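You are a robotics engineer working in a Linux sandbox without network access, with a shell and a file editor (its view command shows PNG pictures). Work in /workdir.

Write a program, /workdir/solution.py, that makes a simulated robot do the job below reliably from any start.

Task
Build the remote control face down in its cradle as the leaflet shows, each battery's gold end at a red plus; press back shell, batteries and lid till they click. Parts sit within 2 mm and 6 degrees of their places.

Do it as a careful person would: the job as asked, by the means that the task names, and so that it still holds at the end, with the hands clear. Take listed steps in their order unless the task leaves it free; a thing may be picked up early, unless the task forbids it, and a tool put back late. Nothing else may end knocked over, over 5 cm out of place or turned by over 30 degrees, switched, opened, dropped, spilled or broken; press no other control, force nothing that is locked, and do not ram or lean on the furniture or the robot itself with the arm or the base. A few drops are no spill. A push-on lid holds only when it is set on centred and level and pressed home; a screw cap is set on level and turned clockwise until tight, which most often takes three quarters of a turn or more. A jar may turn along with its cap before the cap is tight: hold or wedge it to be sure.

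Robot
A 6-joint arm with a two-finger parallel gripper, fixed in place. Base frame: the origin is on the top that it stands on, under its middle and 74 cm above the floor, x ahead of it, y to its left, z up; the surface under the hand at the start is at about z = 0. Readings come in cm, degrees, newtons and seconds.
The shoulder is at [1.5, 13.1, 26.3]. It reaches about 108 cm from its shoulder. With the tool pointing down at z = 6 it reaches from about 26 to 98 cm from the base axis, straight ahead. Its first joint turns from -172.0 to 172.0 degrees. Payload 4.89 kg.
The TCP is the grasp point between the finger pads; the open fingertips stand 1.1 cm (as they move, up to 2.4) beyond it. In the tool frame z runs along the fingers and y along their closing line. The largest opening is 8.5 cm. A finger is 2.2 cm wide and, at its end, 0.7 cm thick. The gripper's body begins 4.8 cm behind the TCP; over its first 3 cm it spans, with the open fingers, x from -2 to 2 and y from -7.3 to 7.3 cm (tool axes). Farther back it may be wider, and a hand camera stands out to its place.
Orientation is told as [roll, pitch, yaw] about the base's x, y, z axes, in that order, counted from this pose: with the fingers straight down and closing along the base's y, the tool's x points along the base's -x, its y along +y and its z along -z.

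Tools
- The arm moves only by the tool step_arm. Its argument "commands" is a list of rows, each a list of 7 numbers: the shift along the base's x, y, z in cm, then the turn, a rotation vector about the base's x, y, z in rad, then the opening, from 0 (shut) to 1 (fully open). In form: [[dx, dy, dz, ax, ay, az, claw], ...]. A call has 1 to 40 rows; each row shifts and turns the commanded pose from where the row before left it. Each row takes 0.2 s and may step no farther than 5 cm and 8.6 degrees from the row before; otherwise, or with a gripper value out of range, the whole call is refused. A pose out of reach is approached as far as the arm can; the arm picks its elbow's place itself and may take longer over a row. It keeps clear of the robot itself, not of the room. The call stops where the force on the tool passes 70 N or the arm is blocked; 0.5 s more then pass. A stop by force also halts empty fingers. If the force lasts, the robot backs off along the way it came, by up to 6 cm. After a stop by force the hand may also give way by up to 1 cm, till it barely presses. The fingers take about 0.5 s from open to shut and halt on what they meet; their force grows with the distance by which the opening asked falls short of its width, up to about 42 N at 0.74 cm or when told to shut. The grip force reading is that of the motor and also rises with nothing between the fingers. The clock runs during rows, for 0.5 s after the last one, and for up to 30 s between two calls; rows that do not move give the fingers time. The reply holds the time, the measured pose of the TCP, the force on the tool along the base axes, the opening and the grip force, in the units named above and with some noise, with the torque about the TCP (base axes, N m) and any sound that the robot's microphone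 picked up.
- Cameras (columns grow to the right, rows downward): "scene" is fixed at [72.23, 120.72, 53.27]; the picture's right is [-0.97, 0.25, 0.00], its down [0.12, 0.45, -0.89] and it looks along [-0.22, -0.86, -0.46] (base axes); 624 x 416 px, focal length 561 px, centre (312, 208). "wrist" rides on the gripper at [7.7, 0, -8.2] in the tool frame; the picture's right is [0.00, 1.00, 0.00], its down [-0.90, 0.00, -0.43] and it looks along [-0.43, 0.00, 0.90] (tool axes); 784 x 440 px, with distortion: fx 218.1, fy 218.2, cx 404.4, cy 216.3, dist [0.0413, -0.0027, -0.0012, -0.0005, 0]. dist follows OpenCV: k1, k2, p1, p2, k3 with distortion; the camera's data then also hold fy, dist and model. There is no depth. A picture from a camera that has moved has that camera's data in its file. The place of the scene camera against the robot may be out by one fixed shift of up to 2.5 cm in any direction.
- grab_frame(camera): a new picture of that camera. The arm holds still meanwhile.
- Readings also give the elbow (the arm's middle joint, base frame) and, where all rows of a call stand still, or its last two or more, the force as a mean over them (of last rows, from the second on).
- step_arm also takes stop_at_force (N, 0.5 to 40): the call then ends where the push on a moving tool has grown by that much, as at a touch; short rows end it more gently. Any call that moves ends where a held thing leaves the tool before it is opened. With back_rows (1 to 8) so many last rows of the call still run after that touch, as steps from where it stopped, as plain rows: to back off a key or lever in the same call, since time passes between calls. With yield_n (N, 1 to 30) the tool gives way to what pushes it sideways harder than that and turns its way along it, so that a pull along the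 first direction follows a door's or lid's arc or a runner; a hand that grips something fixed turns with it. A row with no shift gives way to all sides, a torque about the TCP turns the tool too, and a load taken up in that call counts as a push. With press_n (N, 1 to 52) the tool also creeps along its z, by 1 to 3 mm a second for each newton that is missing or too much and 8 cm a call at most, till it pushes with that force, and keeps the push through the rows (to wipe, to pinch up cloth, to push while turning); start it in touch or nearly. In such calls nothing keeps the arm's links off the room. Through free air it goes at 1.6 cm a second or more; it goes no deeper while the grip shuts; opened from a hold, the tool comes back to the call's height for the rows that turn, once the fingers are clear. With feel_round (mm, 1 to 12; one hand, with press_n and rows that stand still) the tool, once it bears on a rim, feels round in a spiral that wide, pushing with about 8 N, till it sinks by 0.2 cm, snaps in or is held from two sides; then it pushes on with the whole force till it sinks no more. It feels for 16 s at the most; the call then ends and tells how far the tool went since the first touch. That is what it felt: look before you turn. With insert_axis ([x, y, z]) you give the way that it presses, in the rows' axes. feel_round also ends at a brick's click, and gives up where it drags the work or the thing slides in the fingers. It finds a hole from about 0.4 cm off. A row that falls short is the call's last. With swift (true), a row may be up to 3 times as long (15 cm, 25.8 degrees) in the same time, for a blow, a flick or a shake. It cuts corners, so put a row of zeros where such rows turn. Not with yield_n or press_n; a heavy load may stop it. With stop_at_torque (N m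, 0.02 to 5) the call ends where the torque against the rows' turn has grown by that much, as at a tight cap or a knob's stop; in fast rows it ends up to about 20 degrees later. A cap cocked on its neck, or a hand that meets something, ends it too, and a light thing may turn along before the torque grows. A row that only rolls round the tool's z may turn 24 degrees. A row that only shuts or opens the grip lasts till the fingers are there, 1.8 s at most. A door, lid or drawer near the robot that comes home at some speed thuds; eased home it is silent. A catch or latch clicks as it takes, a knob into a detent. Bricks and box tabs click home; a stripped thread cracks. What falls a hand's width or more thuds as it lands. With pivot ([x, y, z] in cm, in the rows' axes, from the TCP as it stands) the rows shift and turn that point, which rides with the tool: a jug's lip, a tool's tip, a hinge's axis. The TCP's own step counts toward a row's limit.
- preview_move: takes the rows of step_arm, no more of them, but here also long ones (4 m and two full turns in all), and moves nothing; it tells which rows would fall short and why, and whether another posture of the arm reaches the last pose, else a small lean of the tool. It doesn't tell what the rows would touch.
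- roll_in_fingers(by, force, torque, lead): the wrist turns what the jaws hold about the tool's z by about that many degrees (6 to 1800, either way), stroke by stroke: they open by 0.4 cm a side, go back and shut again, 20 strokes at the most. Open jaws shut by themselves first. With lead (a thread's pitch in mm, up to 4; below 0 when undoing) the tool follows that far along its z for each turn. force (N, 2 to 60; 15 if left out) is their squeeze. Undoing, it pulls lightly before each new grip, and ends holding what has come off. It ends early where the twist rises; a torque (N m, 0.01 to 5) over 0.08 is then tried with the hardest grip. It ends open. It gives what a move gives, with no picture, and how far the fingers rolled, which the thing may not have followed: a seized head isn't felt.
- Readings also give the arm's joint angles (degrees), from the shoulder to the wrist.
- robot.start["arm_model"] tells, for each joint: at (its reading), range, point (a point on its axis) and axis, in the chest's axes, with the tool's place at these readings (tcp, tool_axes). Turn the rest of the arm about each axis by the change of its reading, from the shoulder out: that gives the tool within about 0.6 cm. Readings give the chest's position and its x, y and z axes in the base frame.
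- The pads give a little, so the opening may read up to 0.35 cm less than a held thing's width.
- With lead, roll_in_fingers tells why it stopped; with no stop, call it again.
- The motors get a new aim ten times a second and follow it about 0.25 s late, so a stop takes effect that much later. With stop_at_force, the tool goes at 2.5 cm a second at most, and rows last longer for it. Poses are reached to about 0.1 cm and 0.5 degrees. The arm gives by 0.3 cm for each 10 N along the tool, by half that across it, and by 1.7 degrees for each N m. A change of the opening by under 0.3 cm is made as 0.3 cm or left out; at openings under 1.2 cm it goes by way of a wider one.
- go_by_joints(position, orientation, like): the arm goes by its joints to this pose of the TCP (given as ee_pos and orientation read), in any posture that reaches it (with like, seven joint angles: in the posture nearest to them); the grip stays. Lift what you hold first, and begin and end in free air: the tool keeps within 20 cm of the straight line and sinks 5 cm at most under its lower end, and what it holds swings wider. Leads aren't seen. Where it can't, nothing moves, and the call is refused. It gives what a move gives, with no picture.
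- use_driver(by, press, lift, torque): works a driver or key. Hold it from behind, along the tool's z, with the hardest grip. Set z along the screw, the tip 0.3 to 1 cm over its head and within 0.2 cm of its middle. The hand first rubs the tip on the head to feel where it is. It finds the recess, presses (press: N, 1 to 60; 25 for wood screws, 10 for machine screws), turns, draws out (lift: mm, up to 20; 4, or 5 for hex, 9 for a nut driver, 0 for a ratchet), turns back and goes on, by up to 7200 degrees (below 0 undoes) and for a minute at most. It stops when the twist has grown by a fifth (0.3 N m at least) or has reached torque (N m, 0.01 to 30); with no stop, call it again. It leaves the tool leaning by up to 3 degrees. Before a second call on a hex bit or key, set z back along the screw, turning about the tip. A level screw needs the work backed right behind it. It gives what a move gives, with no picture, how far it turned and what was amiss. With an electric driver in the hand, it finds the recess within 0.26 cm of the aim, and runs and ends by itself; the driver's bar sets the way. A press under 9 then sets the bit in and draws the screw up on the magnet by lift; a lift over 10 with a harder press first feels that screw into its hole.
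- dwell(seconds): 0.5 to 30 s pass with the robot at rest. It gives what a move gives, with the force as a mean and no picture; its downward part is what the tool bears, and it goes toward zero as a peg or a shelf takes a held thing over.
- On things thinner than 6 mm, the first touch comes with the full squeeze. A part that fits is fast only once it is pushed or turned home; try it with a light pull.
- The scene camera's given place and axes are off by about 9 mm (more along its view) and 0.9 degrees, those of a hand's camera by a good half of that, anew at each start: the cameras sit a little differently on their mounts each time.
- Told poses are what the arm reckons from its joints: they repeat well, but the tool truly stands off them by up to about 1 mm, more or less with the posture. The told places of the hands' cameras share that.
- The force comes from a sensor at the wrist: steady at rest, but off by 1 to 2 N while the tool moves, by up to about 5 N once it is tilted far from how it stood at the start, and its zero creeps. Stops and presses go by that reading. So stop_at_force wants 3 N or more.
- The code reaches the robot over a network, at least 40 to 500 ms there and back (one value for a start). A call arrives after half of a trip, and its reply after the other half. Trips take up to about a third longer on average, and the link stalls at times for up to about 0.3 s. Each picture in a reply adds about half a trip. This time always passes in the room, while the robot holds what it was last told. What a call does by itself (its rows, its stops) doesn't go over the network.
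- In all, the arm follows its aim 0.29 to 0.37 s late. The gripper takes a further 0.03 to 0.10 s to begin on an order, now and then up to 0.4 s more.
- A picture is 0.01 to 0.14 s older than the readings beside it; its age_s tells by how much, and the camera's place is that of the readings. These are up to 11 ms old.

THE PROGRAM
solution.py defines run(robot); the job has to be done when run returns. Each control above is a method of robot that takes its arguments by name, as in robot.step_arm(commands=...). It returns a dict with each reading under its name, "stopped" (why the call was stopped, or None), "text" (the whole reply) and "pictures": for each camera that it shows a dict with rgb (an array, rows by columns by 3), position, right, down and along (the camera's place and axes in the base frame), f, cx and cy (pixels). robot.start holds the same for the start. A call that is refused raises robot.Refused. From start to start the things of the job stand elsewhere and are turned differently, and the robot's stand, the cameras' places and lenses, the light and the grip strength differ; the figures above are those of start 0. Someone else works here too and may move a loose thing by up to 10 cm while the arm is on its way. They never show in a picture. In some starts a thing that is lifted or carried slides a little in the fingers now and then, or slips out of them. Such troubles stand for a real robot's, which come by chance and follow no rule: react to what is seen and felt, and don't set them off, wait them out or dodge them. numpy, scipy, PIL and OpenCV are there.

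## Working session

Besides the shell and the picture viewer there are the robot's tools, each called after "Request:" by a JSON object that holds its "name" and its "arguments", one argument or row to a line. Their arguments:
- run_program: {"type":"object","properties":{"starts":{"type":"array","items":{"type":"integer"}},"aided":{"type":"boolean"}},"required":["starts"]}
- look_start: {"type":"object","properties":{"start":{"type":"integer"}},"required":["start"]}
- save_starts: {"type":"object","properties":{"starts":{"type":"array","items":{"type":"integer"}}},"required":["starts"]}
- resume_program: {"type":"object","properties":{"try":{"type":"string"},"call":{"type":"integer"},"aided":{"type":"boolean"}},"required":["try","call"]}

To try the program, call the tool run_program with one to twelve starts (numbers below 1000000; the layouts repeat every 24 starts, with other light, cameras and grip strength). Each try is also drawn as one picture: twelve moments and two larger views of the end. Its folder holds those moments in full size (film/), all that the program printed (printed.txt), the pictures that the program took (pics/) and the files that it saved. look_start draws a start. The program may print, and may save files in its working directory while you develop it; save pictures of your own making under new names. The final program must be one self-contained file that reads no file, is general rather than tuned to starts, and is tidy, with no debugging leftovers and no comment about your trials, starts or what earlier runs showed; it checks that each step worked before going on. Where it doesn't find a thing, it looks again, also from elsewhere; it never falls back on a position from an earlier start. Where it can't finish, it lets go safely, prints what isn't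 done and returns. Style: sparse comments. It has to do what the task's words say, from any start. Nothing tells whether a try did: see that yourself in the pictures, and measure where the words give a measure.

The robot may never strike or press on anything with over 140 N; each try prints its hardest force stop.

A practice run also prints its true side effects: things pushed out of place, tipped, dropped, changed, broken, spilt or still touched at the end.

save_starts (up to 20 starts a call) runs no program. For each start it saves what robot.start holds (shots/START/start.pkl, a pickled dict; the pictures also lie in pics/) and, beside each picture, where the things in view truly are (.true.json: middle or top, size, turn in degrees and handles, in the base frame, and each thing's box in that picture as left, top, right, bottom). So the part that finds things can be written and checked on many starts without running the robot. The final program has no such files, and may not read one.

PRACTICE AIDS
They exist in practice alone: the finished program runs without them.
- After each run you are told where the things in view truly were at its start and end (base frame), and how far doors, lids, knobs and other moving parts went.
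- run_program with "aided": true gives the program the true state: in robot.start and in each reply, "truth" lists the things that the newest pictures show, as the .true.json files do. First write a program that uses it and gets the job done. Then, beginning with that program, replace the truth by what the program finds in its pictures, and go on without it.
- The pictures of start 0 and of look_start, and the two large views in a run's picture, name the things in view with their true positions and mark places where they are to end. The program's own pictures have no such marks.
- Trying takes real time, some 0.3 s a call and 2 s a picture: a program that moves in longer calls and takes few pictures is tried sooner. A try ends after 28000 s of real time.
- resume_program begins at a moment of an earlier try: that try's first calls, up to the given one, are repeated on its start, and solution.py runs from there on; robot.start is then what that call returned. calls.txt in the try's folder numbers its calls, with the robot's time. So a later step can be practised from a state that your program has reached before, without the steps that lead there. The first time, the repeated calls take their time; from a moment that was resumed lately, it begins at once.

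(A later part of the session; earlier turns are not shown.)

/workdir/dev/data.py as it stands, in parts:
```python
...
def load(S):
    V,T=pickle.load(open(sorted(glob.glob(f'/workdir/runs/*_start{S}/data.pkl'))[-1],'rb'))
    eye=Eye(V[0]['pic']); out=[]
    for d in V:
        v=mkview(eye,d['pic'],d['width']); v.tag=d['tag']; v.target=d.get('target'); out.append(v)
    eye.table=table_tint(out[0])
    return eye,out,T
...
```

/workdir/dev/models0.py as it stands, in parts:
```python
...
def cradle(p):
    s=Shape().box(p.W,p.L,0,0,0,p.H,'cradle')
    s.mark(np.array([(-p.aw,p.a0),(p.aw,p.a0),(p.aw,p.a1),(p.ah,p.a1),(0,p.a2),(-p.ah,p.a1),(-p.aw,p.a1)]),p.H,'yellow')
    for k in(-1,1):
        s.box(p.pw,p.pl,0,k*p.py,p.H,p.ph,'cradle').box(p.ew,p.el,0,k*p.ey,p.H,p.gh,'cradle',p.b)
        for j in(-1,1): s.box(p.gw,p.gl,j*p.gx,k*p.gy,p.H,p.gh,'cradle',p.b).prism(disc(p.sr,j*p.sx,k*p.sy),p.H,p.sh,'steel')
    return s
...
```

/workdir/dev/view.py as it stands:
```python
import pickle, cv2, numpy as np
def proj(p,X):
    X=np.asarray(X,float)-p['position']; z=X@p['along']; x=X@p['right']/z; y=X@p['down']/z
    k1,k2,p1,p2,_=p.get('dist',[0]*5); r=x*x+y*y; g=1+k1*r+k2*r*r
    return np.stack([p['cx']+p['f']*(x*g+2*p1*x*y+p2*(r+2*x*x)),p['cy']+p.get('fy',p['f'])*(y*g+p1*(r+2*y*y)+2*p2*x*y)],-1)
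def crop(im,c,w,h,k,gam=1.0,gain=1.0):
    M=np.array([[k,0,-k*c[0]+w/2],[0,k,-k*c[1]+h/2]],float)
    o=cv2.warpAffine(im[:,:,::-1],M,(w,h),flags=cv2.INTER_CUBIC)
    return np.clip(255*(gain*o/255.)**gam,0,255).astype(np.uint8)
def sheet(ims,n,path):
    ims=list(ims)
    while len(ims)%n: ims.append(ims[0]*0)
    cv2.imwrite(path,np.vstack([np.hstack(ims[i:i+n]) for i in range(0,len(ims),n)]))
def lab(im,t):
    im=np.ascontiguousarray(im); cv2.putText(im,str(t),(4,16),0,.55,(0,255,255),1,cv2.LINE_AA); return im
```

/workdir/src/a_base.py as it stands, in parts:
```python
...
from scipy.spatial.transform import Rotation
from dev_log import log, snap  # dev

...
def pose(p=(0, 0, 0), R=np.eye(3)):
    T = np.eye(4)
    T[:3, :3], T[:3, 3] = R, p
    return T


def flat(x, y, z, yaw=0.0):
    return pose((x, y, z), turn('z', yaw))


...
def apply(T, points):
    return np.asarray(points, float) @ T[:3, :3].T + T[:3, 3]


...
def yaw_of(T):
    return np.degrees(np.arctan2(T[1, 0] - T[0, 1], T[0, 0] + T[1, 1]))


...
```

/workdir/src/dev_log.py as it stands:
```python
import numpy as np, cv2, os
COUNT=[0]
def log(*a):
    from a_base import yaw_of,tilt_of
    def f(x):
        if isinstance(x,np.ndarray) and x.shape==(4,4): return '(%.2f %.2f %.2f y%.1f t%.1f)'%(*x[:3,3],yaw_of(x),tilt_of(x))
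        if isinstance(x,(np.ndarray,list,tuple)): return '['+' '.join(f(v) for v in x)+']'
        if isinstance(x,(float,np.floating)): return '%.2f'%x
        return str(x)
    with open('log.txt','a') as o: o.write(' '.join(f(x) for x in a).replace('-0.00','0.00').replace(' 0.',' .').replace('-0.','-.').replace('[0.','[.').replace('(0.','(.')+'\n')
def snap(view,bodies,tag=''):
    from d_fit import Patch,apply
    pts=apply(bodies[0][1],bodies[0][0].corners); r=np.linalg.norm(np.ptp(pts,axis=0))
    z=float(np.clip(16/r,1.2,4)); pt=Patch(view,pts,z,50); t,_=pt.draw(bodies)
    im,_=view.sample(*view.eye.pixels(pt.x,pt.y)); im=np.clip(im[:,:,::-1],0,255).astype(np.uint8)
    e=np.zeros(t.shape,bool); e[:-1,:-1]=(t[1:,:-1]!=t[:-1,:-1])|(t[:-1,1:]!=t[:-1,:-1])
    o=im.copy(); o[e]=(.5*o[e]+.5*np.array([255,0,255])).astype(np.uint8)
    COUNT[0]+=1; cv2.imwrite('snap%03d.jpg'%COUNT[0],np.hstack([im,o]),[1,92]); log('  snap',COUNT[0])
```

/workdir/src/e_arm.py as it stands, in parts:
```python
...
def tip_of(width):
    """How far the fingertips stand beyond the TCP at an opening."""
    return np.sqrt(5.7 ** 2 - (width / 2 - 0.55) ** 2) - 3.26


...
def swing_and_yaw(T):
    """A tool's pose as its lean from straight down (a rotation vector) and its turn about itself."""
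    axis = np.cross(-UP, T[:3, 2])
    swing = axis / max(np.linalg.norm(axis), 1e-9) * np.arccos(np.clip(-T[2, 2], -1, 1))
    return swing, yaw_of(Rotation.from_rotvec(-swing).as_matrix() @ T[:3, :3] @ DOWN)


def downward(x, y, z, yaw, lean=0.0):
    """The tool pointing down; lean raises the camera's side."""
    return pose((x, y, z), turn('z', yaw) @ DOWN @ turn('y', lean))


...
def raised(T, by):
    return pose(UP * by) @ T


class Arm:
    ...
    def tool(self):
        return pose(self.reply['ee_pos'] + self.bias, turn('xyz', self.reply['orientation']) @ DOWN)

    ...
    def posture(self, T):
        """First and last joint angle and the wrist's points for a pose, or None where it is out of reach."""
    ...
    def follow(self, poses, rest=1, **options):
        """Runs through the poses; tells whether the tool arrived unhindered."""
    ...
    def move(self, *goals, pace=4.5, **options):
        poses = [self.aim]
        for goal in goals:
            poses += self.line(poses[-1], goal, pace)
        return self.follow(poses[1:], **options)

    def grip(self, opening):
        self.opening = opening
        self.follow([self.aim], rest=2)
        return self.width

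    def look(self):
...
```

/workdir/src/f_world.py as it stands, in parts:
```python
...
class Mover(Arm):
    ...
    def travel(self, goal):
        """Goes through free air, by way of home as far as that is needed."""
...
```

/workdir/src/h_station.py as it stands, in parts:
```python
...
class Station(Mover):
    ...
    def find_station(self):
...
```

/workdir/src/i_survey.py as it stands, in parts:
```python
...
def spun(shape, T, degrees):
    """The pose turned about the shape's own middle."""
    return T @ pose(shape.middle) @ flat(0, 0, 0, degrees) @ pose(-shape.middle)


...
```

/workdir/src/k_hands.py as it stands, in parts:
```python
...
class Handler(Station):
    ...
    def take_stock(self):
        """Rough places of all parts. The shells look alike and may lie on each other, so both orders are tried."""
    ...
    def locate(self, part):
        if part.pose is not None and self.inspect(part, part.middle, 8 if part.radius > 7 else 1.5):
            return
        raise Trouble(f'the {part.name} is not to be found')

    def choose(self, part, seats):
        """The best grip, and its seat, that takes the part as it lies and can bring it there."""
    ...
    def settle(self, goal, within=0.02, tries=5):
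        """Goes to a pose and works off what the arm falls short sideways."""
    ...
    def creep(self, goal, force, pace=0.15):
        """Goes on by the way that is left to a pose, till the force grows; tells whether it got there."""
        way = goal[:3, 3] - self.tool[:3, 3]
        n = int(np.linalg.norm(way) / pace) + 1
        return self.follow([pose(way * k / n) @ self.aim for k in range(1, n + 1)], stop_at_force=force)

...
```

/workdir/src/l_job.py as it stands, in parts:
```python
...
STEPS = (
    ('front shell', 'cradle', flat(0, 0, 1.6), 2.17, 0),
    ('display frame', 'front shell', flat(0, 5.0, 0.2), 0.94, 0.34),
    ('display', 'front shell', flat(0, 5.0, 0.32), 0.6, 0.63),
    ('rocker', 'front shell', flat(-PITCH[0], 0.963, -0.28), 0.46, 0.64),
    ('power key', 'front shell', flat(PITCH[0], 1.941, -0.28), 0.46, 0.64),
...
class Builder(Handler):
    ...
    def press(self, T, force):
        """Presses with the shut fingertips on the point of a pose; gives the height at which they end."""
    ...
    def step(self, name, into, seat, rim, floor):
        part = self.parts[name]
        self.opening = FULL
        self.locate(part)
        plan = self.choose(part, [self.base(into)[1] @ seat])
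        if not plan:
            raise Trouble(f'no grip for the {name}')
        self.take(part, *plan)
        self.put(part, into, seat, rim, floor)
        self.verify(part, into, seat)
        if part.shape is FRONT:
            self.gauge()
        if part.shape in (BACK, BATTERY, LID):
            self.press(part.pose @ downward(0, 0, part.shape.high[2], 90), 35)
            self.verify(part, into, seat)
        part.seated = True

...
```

```bash
cd /workdir && sed -n '60,112p' runs/015_start24/calls.txt | cut -c1-150; ls runs/015_start24 | head -30; cat dev/fing.py
```

```text
60 116.4 s step_arm
61 117.7 s step_arm
62 119.0 s step_arm
63 120.2 s step_arm
64 121.3 s step_arm
65 121.4 s grab_frame
66 122.7 s step_arm
67 122.8 s grab_frame
68 128.4 s step_arm
69 129.7 s step_arm
70 131.7 s step_arm
71 132.9 s step_arm
72 136.8 s step_arm
73 136.9 s grab_frame
74 138.4 s step_arm
75 138.5 s grab_frame
76 139.9 s step_arm
77 140.0 s grab_frame
78 143.9 s step_arm
79 144.0 s grab_frame
80 147.9 s step_arm
81 148.0 s grab_frame
82 149.3 s step_arm
83 149.3 s grab_frame
84 150.9 s step_arm
85 150.9 s grab_frame
86 155.9 s step_arm
87 156.0 s grab_frame
88 157.8 s step_arm
89 157.9 s grab_frame
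90 159.6 s step_arm
91 159.7 s grab_frame
92 164.6 s step_arm
93 165.6 s step_arm
94 165.7 s grab_frame
95 167.0 s step_arm
96 167.1 s grab_frame
97 168.6 s step_arm
98 168.6 s grab_frame
99 169.8 s step_arm
100 169.8 s grab_frame
101 171.7 s step_arm
102 172.8 s step_arm
103 173.8 s step_arm
104 175.7 s step_arm
105 176.8 s step_arm
106 178.7 s step_arm
107 179.9 s step_arm
108 181.2 s step_arm
109 181.3 s grab_frame
110 183.3 s step_arm
111 184.5 s step_arm
112 184.6 s grab_frame
calls.txt
film
film.png
log.txt
pics
printed.txt
snap001.jpg
snap002.jpg
snap003.jpg
snap004.jpg
snap005.jpg
snap006.jpg
snap007.jpg
snap008.jpg
snap009.jpg
snap010.jpg
snap011.jpg
snap012.jpg
snap013.jpg
snap014.jpg
snap015.jpg
snap016.jpg
solution.py
from pfit import *
import glob,pickle
x=np.load('../tmp/cal6.npy'); eye.fix=pose(x[:3],Rotation.from_rotvec(x[3:]).as_matrix())
MOUNT=pose((7.7,0,-8.115),turn('y',-25.47)@turn('z',90)); print(MOUNT)
def load(f):
    p=json.load(open(f[:-3]+'json')); p['rgb']=cv2.imread(f)[:,:,::-1].copy(); return p
F=sorted(glob.glob('../runs/008_start216/pics/*wrist.png'))[1:10]; W=[8.51,6.84,5.56,4.25,3.04,2.12,1.24,.65,0]
def tip(w): return 2.44-5.7+np.sqrt(5.7**2-(w/2-.55)**2)
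def finger(k,t=.6,x=1.1,l=3.75,r=.15):
    return Shape().prism(rect(2*x,l,0,-l/2,r),*((-t,0) if k>0 else (0,t)),'black',T=pose(R=turn('x',90))).done()
ims=[]
for f,w in zip(F,W):
    v=View(eye,load(f)); tool=v.told@inv(MOUNT); out=[]; B=[]
    for k in(-1,1):
        T=tool@pose((0,k*w/2,tip(w))); sh=finger(k)
        T2=refine(sh,T,[v],zooms=(1,2,3),slack=(.2,.2,.2,.001,.001,.001)); out.append((inv(T)@T2)[:3,3]); B.append((sh,T2))
    print(w,*out)
    if w in(8.51,5.56,2.12,.65):
        for b in B: ims.append(overlay(v,[b],5,3,(400,560)))
sheet(ims,4,'../tmp/a.png')
```

```bash
cd /workdir && cat > dev/ck.py <<'E'
"""Checkpoints: wraps the robot, counts calls, pickles the builder before each step."""
import os; os.environ['OMP_NUM_THREADS']='1'; os.environ['OPENBLAS_NUM_THREADS']='1'
import sys; sys.path[:0]=['/workdir/src','/workdir/dev']
import pickle,glob
import l_job, c_parts
from l_job import *
from dev_log import log,snap
SH={k:v for k,v in vars(c_parts).items() if isinstance(v,Shape)}; SH.update(T0=TRAYS[0],T1=TRAYS[1]); ID={id(v):k for k,v in SH.items()}
class Counted:
    def __init__(s,r,n=0): s.r=r; s.n=n; s.start=r.start; s.Refused=r.Refused; s.truth={}
    def __getattr__(s,k):
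        f=getattr(s.r,k)
        def g(**a):
            s.n+=1; out=f(**a)
            if k=='grab_frame' and 'truth' in out: s.truth=out['truth']
            return out
        return g
class P(pickle.Pickler):
    def persistent_id(s,o):
        if isinstance(o,Counted): return 'robot'
        return ID.get(id(o)) if isinstance(o,Shape) else None
def save(b,tag):
    P(open(f'ck_{tag}.pkl','wb')).dump((b.robot.n,b)); log('== checkpoint',tag,'call',b.robot.n)
def restore(robot,run,tag):
    r=Counted(robot)
    class U(pickle.Unpickler):
        def persistent_load(s,k): return r if k=='robot' else SH[k]
    r.n,b=U(open(f'/workdir/runs/{run}/ck_{tag}.pkl','rb')).load(); return b
import dev_log; dev_log.HOOK[:]=[save]
def fresh(robot): return Builder(Counted(robot))
E
cat >> src/dev_log.py <<'E'
HOOK=[]
def checkpoint(b,tag):
    for h in HOOK: h(b,str(tag).replace(' ','_'))
E
sed -i 's/import log, snap  # dev/import log, snap, checkpoint  # dev/' src/a_base.py
python - <<'E'
p='/workdir/src/l_job.py'; s=open(p).read()
s=s.replace("        part = self.parts[name]\n        self.opening = FULL\n","        checkpoint(self, name)  # dev\n        part = self.parts[name]\n        self.opening = FULL\n")
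open(p,'w').write(s)
E
cat > solution.py <<'E'
import sys; sys.path.insert(0,'/workdir/dev')
from ck import *
def run(robot):
    b=fresh(robot); b.find_station(); b.take_stock(); b.step(*STEPS[0]); save(b,'frame')
    # touches at several openings on the table
    for w in (0,1.5,3,4,5.5,8.5):
        b.opening=w; T=b.cradle@downward(0,-18,tip_of(w),90)
        b.travel(raised(T,3)); b.move(raised(T,.5),pace=1.5); b.creep(raised(T,-.8),4,.05)
        log('touch',w,b.width,b.tool[2,3]-T[2,3],b.reply['ft_force'],b.reply['torque'],b.reply['orientation']); b.move(raised(T,3))
    part=b.parts['display frame']; b.opening=FULL; b.locate(part); g,spin,wide=b.choose(part,[b.parts['front shell'].pose@STEPS[1][2]])
    part.pose=spun(part.shape,part.pose,spin); goal=part.pose@g.pose
    for dz in (0,-.1,-.2):
        b.opening=wide; b.travel(raised(goal,3)); b.move(raised(goal,dz),pace=.5); b.settle(raised(goal,dz),.05)
        snap(b.look(),[(part.shape,part.pose)])
        for w in (4.25,3.9,3.6):
            b.grip(w); log(dz,w,b.width,b.reply['grip_force'],b.reply['ft_force']); snap(b.look(),[(part.shape,part.pose)])
        b.grip(wide)
E
```

```text
(no output)
```

Request:
{"name": "run_program", "arguments": {
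  "starts": [24],
  "aided": true
}}

```text
start 24: the program ran to its end; ended at 254 s after 163 calls; force stops 0; side effects: none; picture: runs/016_start24/film.png
truly, at the start (base frame, cm): front shell middle [54.9, 52.3, 0.6], turned 115.0 degrees; display frame middle [75.5, 41.1, 1.7], turned -138.0 degrees; display middle [70.2, 46.4, 1.7], turned -133.0 degrees; key mat middle [49.6, -0.7, 0.4], turned -86.0 degrees; temperature rocker middle [45.6, 42.7, 0.4], turned -23.0 degrees; power key middle [86.7, 50.7, 0.4], turned 141.0 degrees; infrared window middle [29.1, 20.0, 0.6], turned 19.0 degrees; circuit board middle [50.6, 15.6, 2.1], turned -144.0 degrees; back shell middle [74.5, 57.9, 0.8], turned -119.0 degrees; black battery middle [40.7, 15.6, 1.5], turned 28.0 degrees; black battery middle [34.6, 29.8, 0.5], turned 65.0 degrees; battery lid middle [44.3, 7.2, 1.7], turned -142.0 degrees; parts board middle [44.7, 14.8, 0.8], turned -142.0 degrees; remote control leaflet middle [76.6, 12.1, 13.3], turned -129.0 degrees; clogged filter middle [29.3, 5.4, 0.8], turned -45.0 degrees; black thumb nut middle [19.4, -2.4, 5.0], turned -135.0 degrees
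truly, at the end (base frame, cm):
```

```bash
cd /workdir && tail -n +12 $(ls -d runs/* | tail -1)/log.txt | cut -c1-140 | grep -v snap
```

```text
settle [.04 -.04 -.01] .46 4
put None (.00 .03 -.03 y0.2 t0.1) -.05 [-.40 -.60 2.40]
verify front shell .91 (.00 -.01 -.07 y0.3 t0.5)
press stopped in row 7: the force on the tool changed by as much as was asked; the commanded pose now lies on the row's line, as far along a
felt 1.63 (55.79 30.54 1.51 y-134.6 t0.5)
gauge [-.02 .06 -.01 .26 .02 .16] (55.82 30.52 1.55 y-134.8 t0.2)
cradle (-.01 .03 1.59 y0.3 t0.4) (55.80 30.54 -.04 y-135.0 t0.3) (44.67 14.87 -.14 y-142.5 t0.2) (68.00 41.56 -.22 y-134.8 t0.2)
== checkpoint frame call 87
touch 0 .00 .09 [.10 .30 .80] [-.02 .01 .01] [.30 -.30 -45.20]
touch 1.50 1.48 .11 [-.70 .40 1.00] [-.05 -.11 .00] [.10 .00 -45.20]
touch 3 3.00 .09 [.00 -.60 .50] [.09 .01 -.01] [.10 .00 -44.70]
touch 4 4.00 .14 [.00 .20 .60] [-.03 -.03 .02] [.40 -.30 -45.20]
touch 5.50 5.48 .11 [-.70 .30 1.40] [-.06 -.05 .01] [.20 .00 -45.20]
touch 8.50 8.52 .15 [-.30 .90 .70] [-.15 -.03 .01] [.20 .00 -44.70]
inspect display frame .59 (75.53 41.21 1.41 y42.1 t1.3)
settle [.04 .06 -.07] .47 4
0 4.25 4.28 .10 [-.40 -.10 -.40]
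0 3.90 4.00 3.40 [-.50 -.10 -.10]
0 3.60 4.00 21.60 [-.60 -.30 .10]
settle [-.03 .04 .02] .51 4
-.10 4.25 4.28 .00 [-.40 .50 -.20]
-.10 3.90 4.00 4.40 [-.40 .40 -.30]
-.10 3.60 4.00 22.50 [-.30 .40 .40]
settle [.03 .02 -.01] .51 3
-.20 4.25 4.32 .10 [-.60 -.40 .60]
-.20 3.90 4.00 3.00 [-.60 -.20 .70]
-.20 3.60 4.00 22.50 [-.50 -.50 .90]
```

```bash
cd /workdir && export OMP_NUM_THREADS=1; cat >> dev/data.py <<'E'
import json
def runpic(run,i):
    f=sorted(glob.glob(f'/workdir/runs/{run}/pics/*wrist.png'))[i]; p=json.load(open(f[:-3]+'json')); p['rgb']=cv2.imread(f)[:,:,::-1].copy(); return p
E
cd dev; python - <<'E'
from data import *
ims=[]
for i in (-12,-9,-1):
    p=runpic('016_start24',i)
    ims.append(crop(p['rgb'],(404,275),1500,420,12,.55,1.6))
sheet(ims,1,'../tmp/a.png')
E
```

```text
(no output)
```

View /workdir/tmp/a.png

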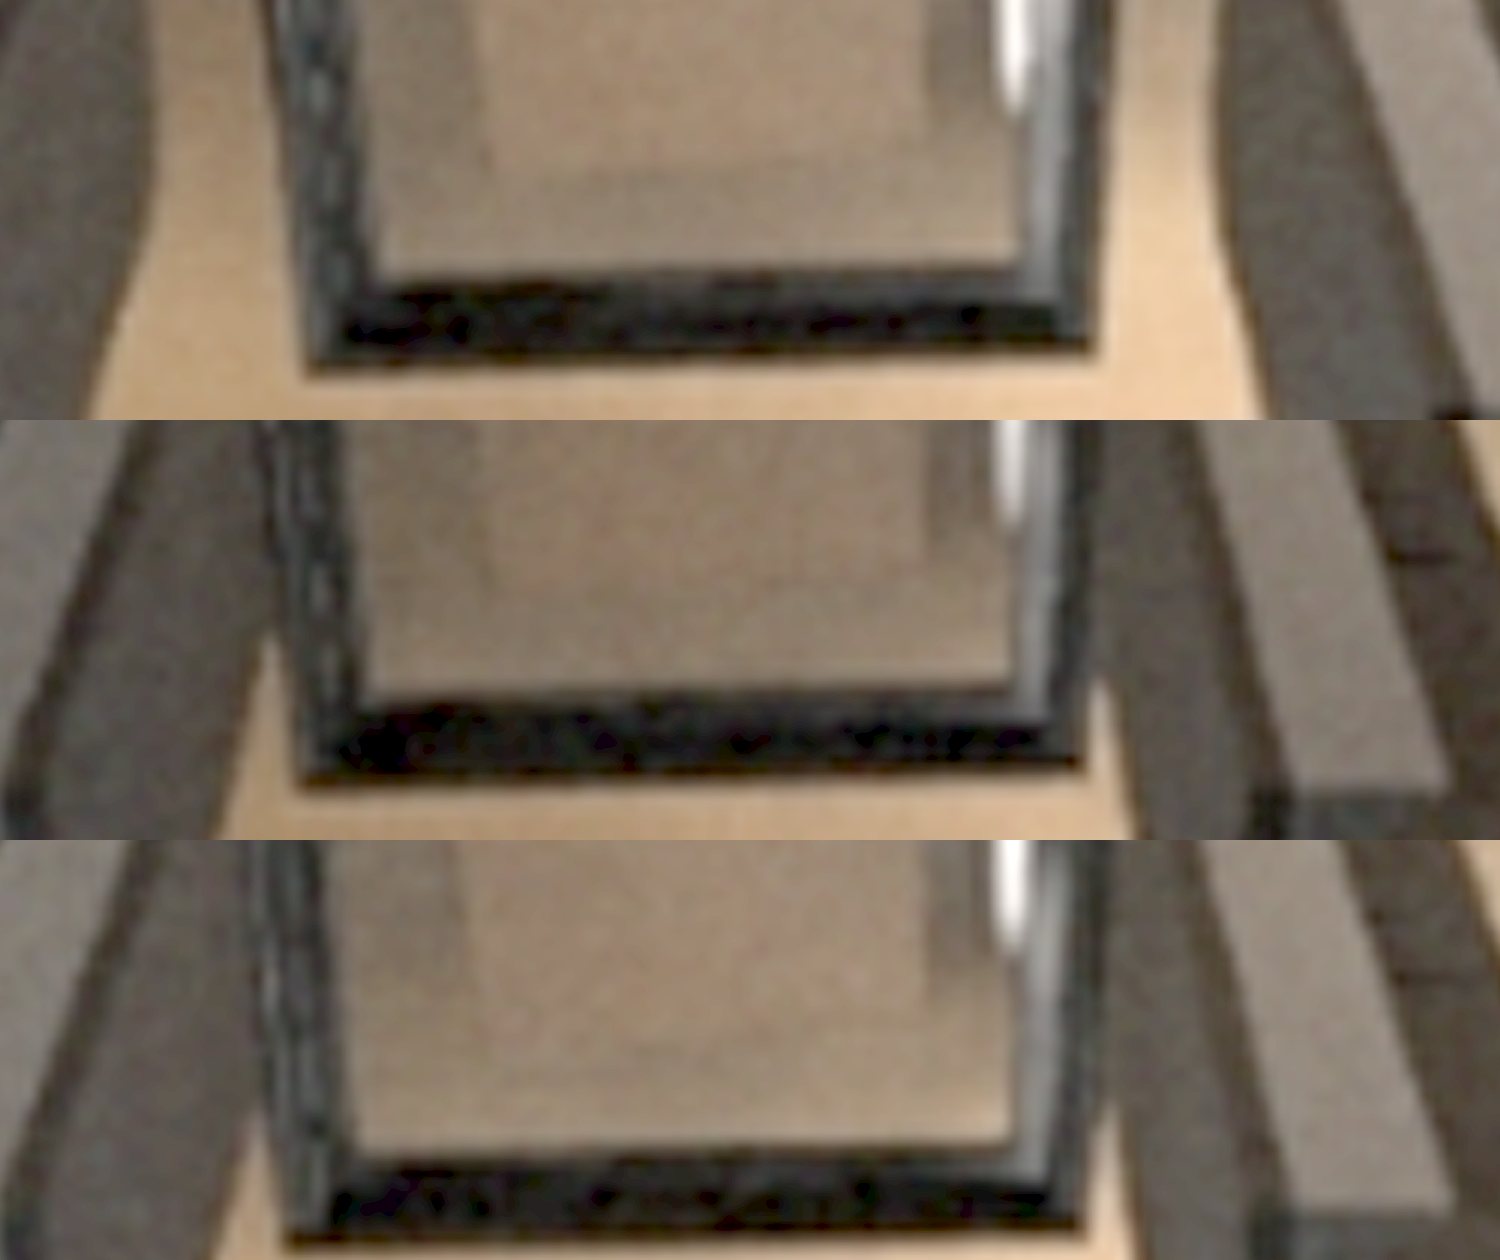

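```bash
cd /workdir && cat > solution.py <<'E'
import sys; sys.path.insert(0,'/workdir/dev')
from ck import *
def run(robot):
    b=restore(robot,'016_start24','frame')
    for k,pt in ((2,(0,0,.27)),(3,(0,.97,.8))):
        part=b.parts[STEPS[k][0]]; b.opening=FULL; b.locate(part); g,spin,wide=b.choose(part,[b.parts['front shell'].pose@STEPS[k][2]])
        part.pose=spun(part.shape,part.pose,spin); part.pose=flat(*part.pose[:3,3],yaw_of(part.pose)); goal=part.pose@g.pose
        T=goal.copy(); T[:3,3]=apply(part.pose,pt)
        top=b.press(T,3); log('top felt',top,'seen',T[2,3])
        for depth in (.4,.3,.25,.2,.15,.1,.05):
            if k==3 and depth>.26: continue
            G=goal.copy(); G[2,3]=top-depth+tip_of(g.width)
            b.opening=wide; b.travel(raised(G,1)); b.move(G,pace=.3); b.settle(G,.1)
            out=[]
            for w in (.25,-.1,-.4):
                b.grip(g.width+w); out+=['|',b.width,b.reply['grip_force'],b.reply['ft_force'][2]]
            log('depth',top+tip_of(g.width)-b.tool[2,3],*out)
            b.grip(wide)
        b.move(raised(G,4))
E
```

```text
(no output)
```

Request:
{"name": "resume_program", "arguments": {
  "try": "016_start24",
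  "call": 87,
  "aided": true
}}

```text
start 24: the program ran to its end; ended at 310 s after 106 calls; force stops 0; side effects: none; picture: runs/017_start24/film.png
truly, at the start (base frame, cm): front shell middle [54.9, 52.3, 0.6], turned 115.0 degrees; display frame middle [75.5, 41.1, 1.7], turned -138.0 degrees; display middle [70.2, 46.4, 1.7], turned -133.0 degrees; key mat middle [49.6, -0.7, 0.4], turned -86.0 degrees; temperature rocker middle [45.6, 42.7, 0.4], turned -23.0 degrees; power key middle [86.7, 50.7, 0.4], turned 141.0 degrees; infrared window middle [29.1, 20.0, 0.6], turned 19.0 degrees; circuit board middle [50.6, 15.6, 2.1], turned -144.0 degrees; back shell middle [74.5, 57.9, 0.8], turned -119.0 degrees; black battery middle [40.7, 15.6, 1.5], turned 28.0 degrees; black battery middle [34.6, 29.8, 0.5], turned 65.0 degrees; battery lid middle [44.3, 7.2, 1.7], turned -142.0 degrees; parts board middle [44.7, 14.8, 0.8], turned -142.0 degrees; remote control leaflet middle [76.6, 12.1, 13.3], turned -129.0 degrees; clogged filter middle [29.3, 5.4, 0.8], turned -45.0 degrees; black thumb nut middle [19.4, -2.4, 5.0], turned -135.0 degrees
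truly, at the end (base frame, cm): front shell middle [55.8, 30.4, 2.2], turned -135.0 degrees; display frame middle [75.5, 41.1, 1.7], turned -138.0 degrees; display middle [69.8, 47.0, 1.7], turned -127.0 degrees; key mat middle [49.6, -0.7, 0.4], turned -86.0 degrees; temperature rocker middle [45.6, 42.7, 0.4], turned -23.0 degrees; power key middle [86.7, 50.7, 0.4], turned 141.0 degrees; infrared window middle [29.1, 20.0, 0.6], turned 19.0 degrees; circuit board middle [50.6, 15.6, 2.1], turned -144.0 degrees; back shell middle [74.5, 57.9, 0.8], turned -119.0 degrees; black battery middle [40.7, 15.6, 1.5], turned 28.0 degrees; black battery middle [34.6, 29.8, 0.5], turned 65.0 degrees; battery lid middle [44.3, 7.2, 1.7], turned -142.0 degrees; parts board middle [68.0, 41.3, 0.8], turned -135.0 degrees; parts board middle [44.7, 14.8, 0.8], turned -142.0 degrees; clogged filter middle [29.3, 5.4, 0.8], turned -45.0 degrees; remote control leaflet middle [76.6, 12.1, 13.3], turned -129.0 degrees
```

```bash
cd /workdir && cat $(ls -d runs/* | tail -1)/log.txt | cut -c1-140 | grep -v -e snap -e settle -e ^press
```

```text
inspect display .84 (70.21 46.51 1.53 y-132.9 t0.7)
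top felt 1.83 seen 1.80
depth .39 | 3.76 .00 .00 | 3.48 4.50 .00 | 3.48 27.30 .50
depth .28 | 3.80 .20 -.10 | 3.44 2.00 .60 | 3.44 21.80 .30
depth .28 | 3.76 .00 -.10 | 3.36 .10 .00 | 3.04 .80 .20
depth .21 | 3.76 .10 .10 | 3.36 .00 -.10 | 3.04 .00 .00
depth .13 | 3.76 .00 -.50 | 3.36 .10 -.40 | 3.08 .00 -.50
depth .13 | 3.76 .00 .00 | 3.36 .10 .20 | 3.08 .00 .20
depth .04 | 3.76 .10 .40 | 3.36 .00 .40 | 3.08 .10 .30
inspect rocker .67 (45.56 42.72 -.04 y-22.7 t0.7)
top felt .81 seen .76
depth -.03 | 3.40 .10 .10 | 3.16 3.20 2.10 | 2.88 .10 .20
depth -.03 | 3.48 .10 .00 | 3.08 1.50 2.50 | 2.60 .10 5.10
depth -.02 | 3.40 .00 -.20 | 3.12 .30 1.70 | 2.76 .20 5.10
depth -.05 | 3.44 .10 .10 | 3.08 .00 1.60 | 2.68 .00 3.40
depth -.01 | 3.48 .10 -.20 | 3.08 .20 .70 | 2.76 .80 2.40
```

```bash
cd /workdir && cat > solution.py <<'E'
import sys; sys.path.insert(0,'/workdir/dev')
from ck import *
def run(robot):
    b=restore(robot,'016_start24','frame')
    T=b.trays[1]@downward(4.6,-5.27,1.62,90); T=downward(*T[:3,3],swing_and_yaw(T)[1]); T[2,3]=1.6
    top=b.press(T,3); log('top felt',top)
    for depth in (.7,.5,.4,.35,.3,.25,.2,.15,.1,.05):
        G=T.copy(); G[2,3]=top-depth+tip_of(3.0)
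        b.opening=3.8; b.travel(raised(G,1)); b.move(G,pace=.3); b.settle(G,.1)
        out=[top+tip_of(3.0)-b.tool[2,3]]
        for w in (3.0,2.9,2.8,2.65):
            b.grip(3.6); b.grip(w); out+=['|',b.width,b.reply['grip_force'],b.reply['ft_force'][2],top+tip_of(3.0)-b.tool[2,3]]
        log('depth',*out)
        b.grip(3.8)
    b.move(raised(G,4))
E
```

```text
(no output)
```

Request:
{"name": "resume_program", "arguments": {
  "try": "016_start24",
  "call": 87
}}

```text
start 24: the program ran to its end; ended at 345 s after 131 calls; force stops 0; side effects: none; picture: runs/018_start24/film.png
truly, at the start (base frame, cm): front shell middle [54.9, 52.3, 0.6], turned 115.0 degrees; display frame middle [75.5, 41.1, 1.7], turned -138.0 degrees; display middle [70.2, 46.4, 1.7], turned -133.0 degrees; key mat middle [49.6, -0.7, 0.4], turned -86.0 degrees; temperature rocker middle [45.6, 42.7, 0.4], turned -23.0 degrees; power key middle [86.7, 50.7, 0.4], turned 141.0 degrees; infrared window middle [29.1, 20.0, 0.6], turned 19.0 degrees; circuit board middle [50.6, 15.6, 2.1], turned -144.0 degrees; back shell middle [74.5, 57.9, 0.8], turned -119.0 degrees; black battery middle [40.7, 15.6, 1.5], turned 28.0 degrees; black battery middle [34.6, 29.8, 0.5], turned 65.0 degrees; battery lid middle [44.3, 7.2, 1.7], turned -142.0 degrees; parts board middle [44.7, 14.8, 0.8], turned -142.0 degrees; remote control leaflet middle [76.6, 12.1, 13.3], turned -129.0 degrees; clogged filter middle [29.3, 5.4, 0.8], turned -45.0 degrees; black thumb nut middle [19.4, -2.4, 5.0], turned -135.0 degrees
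truly, at the end (base frame, cm): front shell middle [55.8, 30.4, 2.2], turned -135.0 degrees; display frame middle [75.5, 41.1, 1.7], turned -138.0 degrees; display middle [70.1, 46.4, 1.7], turned -133.0 degrees; key mat middle [49.6, -0.7, 0.4], turned -86.0 degrees; temperature rocker middle [45.6, 42.7, 0.4], turned -23.0 degrees; power key middle [86.7, 50.7, 0.4], turned 141.0 degrees; infrared window middle [29.1, 20.0, 0.6], turned 19.0 degrees; circuit board middle [50.6, 15.6, 2.1], turned -144.0 degrees; back shell middle [74.5, 57.9, 0.8], turned -119.0 degrees; black battery middle [40.7, 15.6, 1.5], turned 28.0 degrees; black battery middle [34.6, 29.8, 0.5], turned 65.0 degrees; battery lid middle [44.3, 7.2, 1.7], turned -142.0 degrees; parts board middle [67.9, 41.3, 0.8], turned -135.0 degrees; parts board middle [44.7, 14.8, 0.8], turned -142.0 degrees; remote control leaflet middle [76.6, 12.1, 13.3], turned -129.0 degrees
```

```bash
cd /workdir && cat $(ls -d runs/* | tail -1)/log.txt | cut -c1-140 | grep -v -e snap -e settle -e ^press
```

```text
top felt 1.61
depth .69 | 3.00 .00 .50 .69 | 3.00 4.20 .50 .69 | 3.00 20.10 .20 .70 | 3.00 25.50 .60 .70
depth .50 | 3.00 1.50 -.30 .50 | 3.00 4.70 -.50 .50 | 3.00 20.10 -.50 .51 | 3.00 25.00 2.00 .51
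depth .42 | 3.00 1.40 .00 .42 | 3.00 4.70 -.10 .42 | 3.00 21.20 -.30 .42 | 3.00 25.40 .80 .43
depth .38 | 3.00 1.30 .30 .38 | 3.00 5.20 .50 .38 | 3.00 20.60 .50 .38 | 3.00 24.80 .60 .38
depth .26 | 3.00 1.70 .20 .26 | 3.00 5.00 .50 .26 | 3.00 20.90 .20 .26 | 3.00 25.30 1.80 .27
depth .27 | 3.00 1.80 -.10 .27 | 3.00 4.20 .00 .27 | 3.00 20.30 -.20 .27 | 3.00 25.50 -.10 .28
depth .24 | 3.00 1.50 .30 .24 | 3.00 4.40 .40 .25 | 3.00 20.30 1.10 .25 | 3.00 25.70 .80 .25
depth .19 | 2.96 .10 1.70 .10 | 2.88 .80 4.50 .03 | 2.76 .30 .90 -.01 | 2.68 .10 1.60 -.02
depth .09 | 2.96 .50 -.20 .08 | 2.88 .00 1.50 .04 | 2.80 .20 2.20 -.03 | 2.68 .30 2.70 -.04
depth .11 | 3.00 .20 .50 .09 | 2.92 .20 2.20 .04 | 2.80 .30 2.80 .00 | 2.64 .60 3.40 -.03
```

```bash
cd /workdir
cat > solution.py <<'E'
import sys; sys.path.insert(0,'/workdir/dev')
from ck import *
def run(robot):
    b=restore(robot,'016_start24','frame'); rng=np.random.default_rng(0)
    G0=b.cradle@downward(0,3,8,0); b.travel(G0); D={}
    err=lambda G:np.r_[(b.tool-G)[:3,3],Rotation.from_matrix(b.tool[:3,:3]@G[:3,:3].T).as_rotvec()*57.3]
    sh=lambda v,T:pose(v)@T
    for k in range(12):
        G=sh(rng.uniform(-1,1,3),G0)
        b.move(raised(G,1.5)); b.move(G,pace=.3,rest=2); D.setdefault('plain',[]).append(err(G))
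        b.follow([G],rest=6); D.setdefault('wait',[]).append(err(G))
        d=np.array([1,.3,1.])
        b.follow([sh(d*a,G) for a in (.2,.2,-.15,-.15,.1,.1,-.06,-.06,.03,.03,0)],rest=2); D.setdefault('dither',[]).append(err(G))
        b.follow([sh((a*np.cos(t),a*np.sin(t),0),G) for t,a in zip(np.arange(20)*1.2,np.linspace(.25,0,20))],rest=2); D.setdefault('spiral',[]).append(err(G))
        for j in range(6):
            b.follow([sh(-.5*err(G)[:3],b.aim)],rest=1); D.setdefault('half%d'%j,[]).append(np.r_[err(G)[:3],(b.aim-G)[:3,3]])
    for k,v in D.items(): log(k,np.mean(v,0),np.sqrt(np.mean(np.square(v),0)))
    pickle.dump(D,open('D.pkl','wb'))
    for k in range(4): log(*[D['half%d'%j][k] for j in range(6)])
E
```

```text
(no output)
```

Request:
{"name": "resume_program", "arguments": {
  "try": "016_start24",
  "call": 87
}}

```text
start 24: the program ran to its end; ended at 404 s after 133 calls; force stops 0; side effects: none; picture: runs/019_start24/film.png
truly, at the start (base frame, cm): front shell middle [54.9, 52.3, 0.6], turned 115.0 degrees; display frame middle [75.5, 41.1, 1.7], turned -138.0 degrees; display middle [70.2, 46.4, 1.7], turned -133.0 degrees; key mat middle [49.6, -0.7, 0.4], turned -86.0 degrees; temperature rocker middle [45.6, 42.7, 0.4], turned -23.0 degrees; power key middle [86.7, 50.7, 0.4], turned 141.0 degrees; infrared window middle [29.1, 20.0, 0.6], turned 19.0 degrees; circuit board middle [50.6, 15.6, 2.1], turned -144.0 degrees; back shell middle [74.5, 57.9, 0.8], turned -119.0 degrees; black battery middle [40.7, 15.6, 1.5], turned 28.0 degrees; black battery middle [34.6, 29.8, 0.5], turned 65.0 degrees; battery lid middle [44.3, 7.2, 1.7], turned -142.0 degrees; parts board middle [44.7, 14.8, 0.8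], turned -142.0 degrees; remote control leaflet middle [76.6, 12.1, 13.3], turned -129.0 degrees; clogged filter middle [29.3, 5.4, 0.8], turned -45.0 degrees; black thumb nut middle [19.4, -2.4, 5.0], turned -135.0 degrees
truly, at the end (base frame, cm): front shell middle [55.8, 30.4, 2.2], turned -135.0 degrees; display frame middle [75.5, 41.1, 1.7], turned -138.0 degrees; display middle [70.2, 46.4, 1.7], turned -133.0 degrees; key mat middle [49.6, -0.7, 0.4], turned -86.0 degrees; temperature rocker middle [45.6, 42.7, 0.4], turned -23.0 degrees; power key middle [86.7, 50.7, 0.4], turned 141.0 degrees; infrared window middle [29.1, 20.0, 0.6], turned 19.0 degrees; circuit board middle [50.6, 15.6, 2.1], turned -144.0 degrees; back shell middle [74.5, 57.9, 0.8], turned -119.0 degrees; black battery middle [40.7, 15.6, 1.5], turned 28.0 degrees; black battery middle [34.6, 29.8, 0.5], turned 65.0 degrees; battery lid middle [44.3, 7.2, 1.7], turned -142.0 degrees; parts board middle [68.0, 41.3, 0.8], turned -135.0 degrees; parts board middle [44.7, 14.8, 0.8], turned -142.0 degrees; remote control leaflet middle [76.6, 12.1, 13.3], turned -129.0 degrees; clogged filter middle [29.3, 5.4, 0.8], turned -45.0 degrees
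```

```bash
cd /workdir && cat $(ls -d runs/* | tail -1)/log.txt
```

```text
plain [.21 .31 .00 .12 -.10 -.27] [.22 .32 .04 .12 .10 .27]
wait [.21 .31 .00 .12 -.10 -.27] [.22 .32 .04 .12 .10 .27]
dither [.21 .31 .01 .12 -.10 -.27] [.23 .32 .04 .12 .10 .27]
spiral [.23 .34 .00 .12 -.10 -.27] [.25 .34 .03 .12 .10 .27]
half0 [.13 .17 .01 -.12 -.17 .00] [.14 .18 .03 .12 .17 .01]
half1 [.06 .09 .00 -.18 -.26 .00] [.06 .10 .04 .19 .26 .02]
half2 [.04 .03 .01 -.21 -.30 .00] [.04 .05 .05 .22 .31 .02]
half3 [.02 .02 .00 -.23 -.32 -.01] [.04 .05 .03 .24 .32 .03]
half4 [.00 .00 .01 -.24 -.33 -.01] [.03 .04 .03 .25 .33 .03]
half5 [-.02 .00 .00 -.24 -.33 -.01] [.04 .03 .05 .25 .33 .03]
[.11 .12 .01 -.05 -.17 -.01] [.04 .03 .01 -.11 -.23 -.01] [.04 .03 .01 -.13 -.25 -.02] [.04 .03 .01 -.15 -.26 -.02] [-.07 .03 .00 -.17 -.28 -.03] [-.07 .03 .00 -.14 -.30 -.03]
[.12 .10 -.01 -.06 -.15 .02] [.01 .10 .06 -.12 -.20 .02] [.02 .00 -.03 -.13 -.25 -.01] [.01 .01 -.03 -.14 -.25 .01] [.01 .02 .06 -.14 -.25 .03] [.01 .02 .06 -.15 -.26 .00]
[.08 .17 -.01 -.08 -.15 .01] [.07 .07 -.02 -.12 -.23 .01] [-.02 -.02 .11 -.16 -.27 .03] [-.02 -.03 -.01 -.15 -.26 -.03] [-.02 -.03 .00 -.14 -.25 -.02] [-.02 -.03 .00 -.14 -.24 -.02]
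[.04 .17 .07 -.11 -.15 .01] [.05 .09 -.04 -.13 -.24 -.03] [.05 -.01 -.05 -.15 -.28 -.01] [.07 -.01 .06 -.18 -.28 .02] [-.03 -.02 .06 -.21 -.27 -.01] [-.06 -.04 -.07 -.19 -.26 -.04]
```

```bash
cd /workdir/dev && export OMP_NUM_THREADS=1; python - <<'E'
import sys; sys.path.insert(0,'/workdir/dev')
from ck import *
np.set_printoptions(precision=3,suppress=True,linewidth=200)
class R: start={}; Refused=None
b=restore(R,'016_start24','frame'); D=pickle.load(open('../runs/019_start24/D.pkl','rb')); rng=np.random.default_rng(0)
G0=b.cradle@downward(0,3,8,0); Gs=[pose(rng.uniform(-1,1,3))@G0 for k in range(12)]
def joints(p):
    T=pose(p,G0[:3,:3]); f,l,pts=b.posture(T); a=pts[2]-b.shoulder; r=np.hypot(*a[:2]); d=np.linalg.norm(a); l1,l2=b.links
    el=np.degrees(np.arccos((d*d-l1*l1-l2*l2)/(2*l1*l2))); sh=np.degrees(np.arctan2(a[2],r)+np.arccos((l1*l1+d*d-l2*l2)/(2*l1*d)))
    return np.array([f,sh,el])
for k in range(5):
    print('act',np.array([joints(Gs[k][:3,3]+D['half%d'%j][k][:3]-b.bias) for j in range(6)]).T[0],' cmd',np.array([joints(Gs[k][:3,3]+D['half%d'%j][k][3:]+(.23,.33,0)-b.bias) for j in range(6)]).T[0])
J=np.array([joints(Gs[k][:3,3]+D[n][k][:3]-b.bias) for k in range(12) for n in D])
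J1=np.unique(J[:,0].round(2))
st=np.arange(.04,.2,.0002); s=[abs(np.exp(2j*np.pi*J1/x).mean()) for x in st]; i=np.argsort(s)[::-1][:5]; print(len(J1),st[i],np.array(s)[i])
for n in ('plain','dither','spiral'): print(n,np.std(D[n],0))
E
```

```text
act [15.159 15.091 15.091 15.091 15.119 15.119]  cmd [15.18  15.135 15.125 15.114 15.104 15.079]
act [16.513 16.545 16.445 16.458 16.467 16.467]  cmd [16.576 16.547 16.503 16.508 16.507 16.501]
act [16.108 16.016 15.955 15.946 15.946 15.946]  cmd [16.099 16.028 16.003 16.008 16.018 16.028]
act [16.103 16.025 15.931 15.925 15.943 15.932]  cmd [16.088 16.013 15.976 15.987 16.    16.004]
act [14.685 14.596 14.501 14.511 14.511 14.511]  cmd [14.64  14.549 14.502 14.503 14.499 14.495]
66 [0.049 0.049 0.072 0.072 0.049] [0.221 0.212 0.21  0.209 0.206]
plain [0.083 0.05  0.036 0.    0.    0.   ]
dither [0.075 0.047 0.042 0.    0.    0.   ]
spiral [0.087 0.032 0.028 0.    0.    0.   ]
```

```bash
cd /workdir/dev && export OMP_NUM_THREADS=1; python - <<'E'
import sys; sys.path.insert(0,'/workdir/dev')
from ck import *
np.set_printoptions(precision=3,suppress=True,linewidth=200)
class R: start={}; Refused=None
b=restore(R,'016_start24','frame'); D=pickle.load(open('../runs/019_start24/D.pkl','rb')); rng=np.random.default_rng(0)
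G0=b.cradle@downward(0,3,8,0); Gs=[pose(rng.uniform(-1,1,3))@G0 for k in range(12)]
X=np.array([Gs[k][:3,3]+D[n][k][:3]-b.bias for k in range(12) for n in D])
st=np.arange(.04,.2,.0005)
for a in range(3):
    u=X[:,a]; z=np.array([np.exp(2j*np.pi*u/x).mean() for x in st]); i=np.abs(z).argmax(); print(a,st[i],abs(z[i]),np.angle(z[i])/2/np.pi*st[i])
for k in (0,1,2,3,4,5):
    print(np.array([Gs[k][:3,3]+D[n][k][:3]-b.bias for n in D]).T[0],'|',np.array([Gs[k][:3,3]+D['half%d'%j][k][3:]-b.bias for j in range(6)]).T[0]+.24)
print(b.bias)
E
```

```text
0 0.11800000000000008 0.301635417349847 0.0009469486353979245
1 0.1515000000000001 0.3763648276922839 0.032528509275742024
2 0.19500000000000015 0.3848174682008816 0.02227181640587229
[58.22 58.22 58.2  58.22 58.23 58.16 58.16 58.16 58.05 58.05] | [58.306 58.249 58.228 58.206 58.185 58.219]
[56.95 56.95 57.03 56.99 57.   56.89 56.9  56.89 56.89 56.89] | [57.059 56.998 56.991 56.979 56.972 56.965]
[58.18 58.19 58.18 58.22 58.14 58.13 58.04 58.04 58.04 58.04] | [58.215 58.173 58.136 58.145 58.153 58.161]
[58.88 58.88 58.86 58.94 58.75 58.76 58.76 58.78 58.68 58.65] | [58.84  58.822 58.798 58.775 58.742 58.759]
[58.75 58.75 58.79 58.75 58.66 58.63 58.55 58.55 58.55 58.55] | [58.702 58.651 58.615 58.619 58.623 58.627]
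[57.36 57.36 57.44 57.44 57.31 57.24 57.23 57.23 57.23 57.13] | [57.312 57.254 57.231 57.214 57.196 57.178]
[0.04  0.027 0.004]
```

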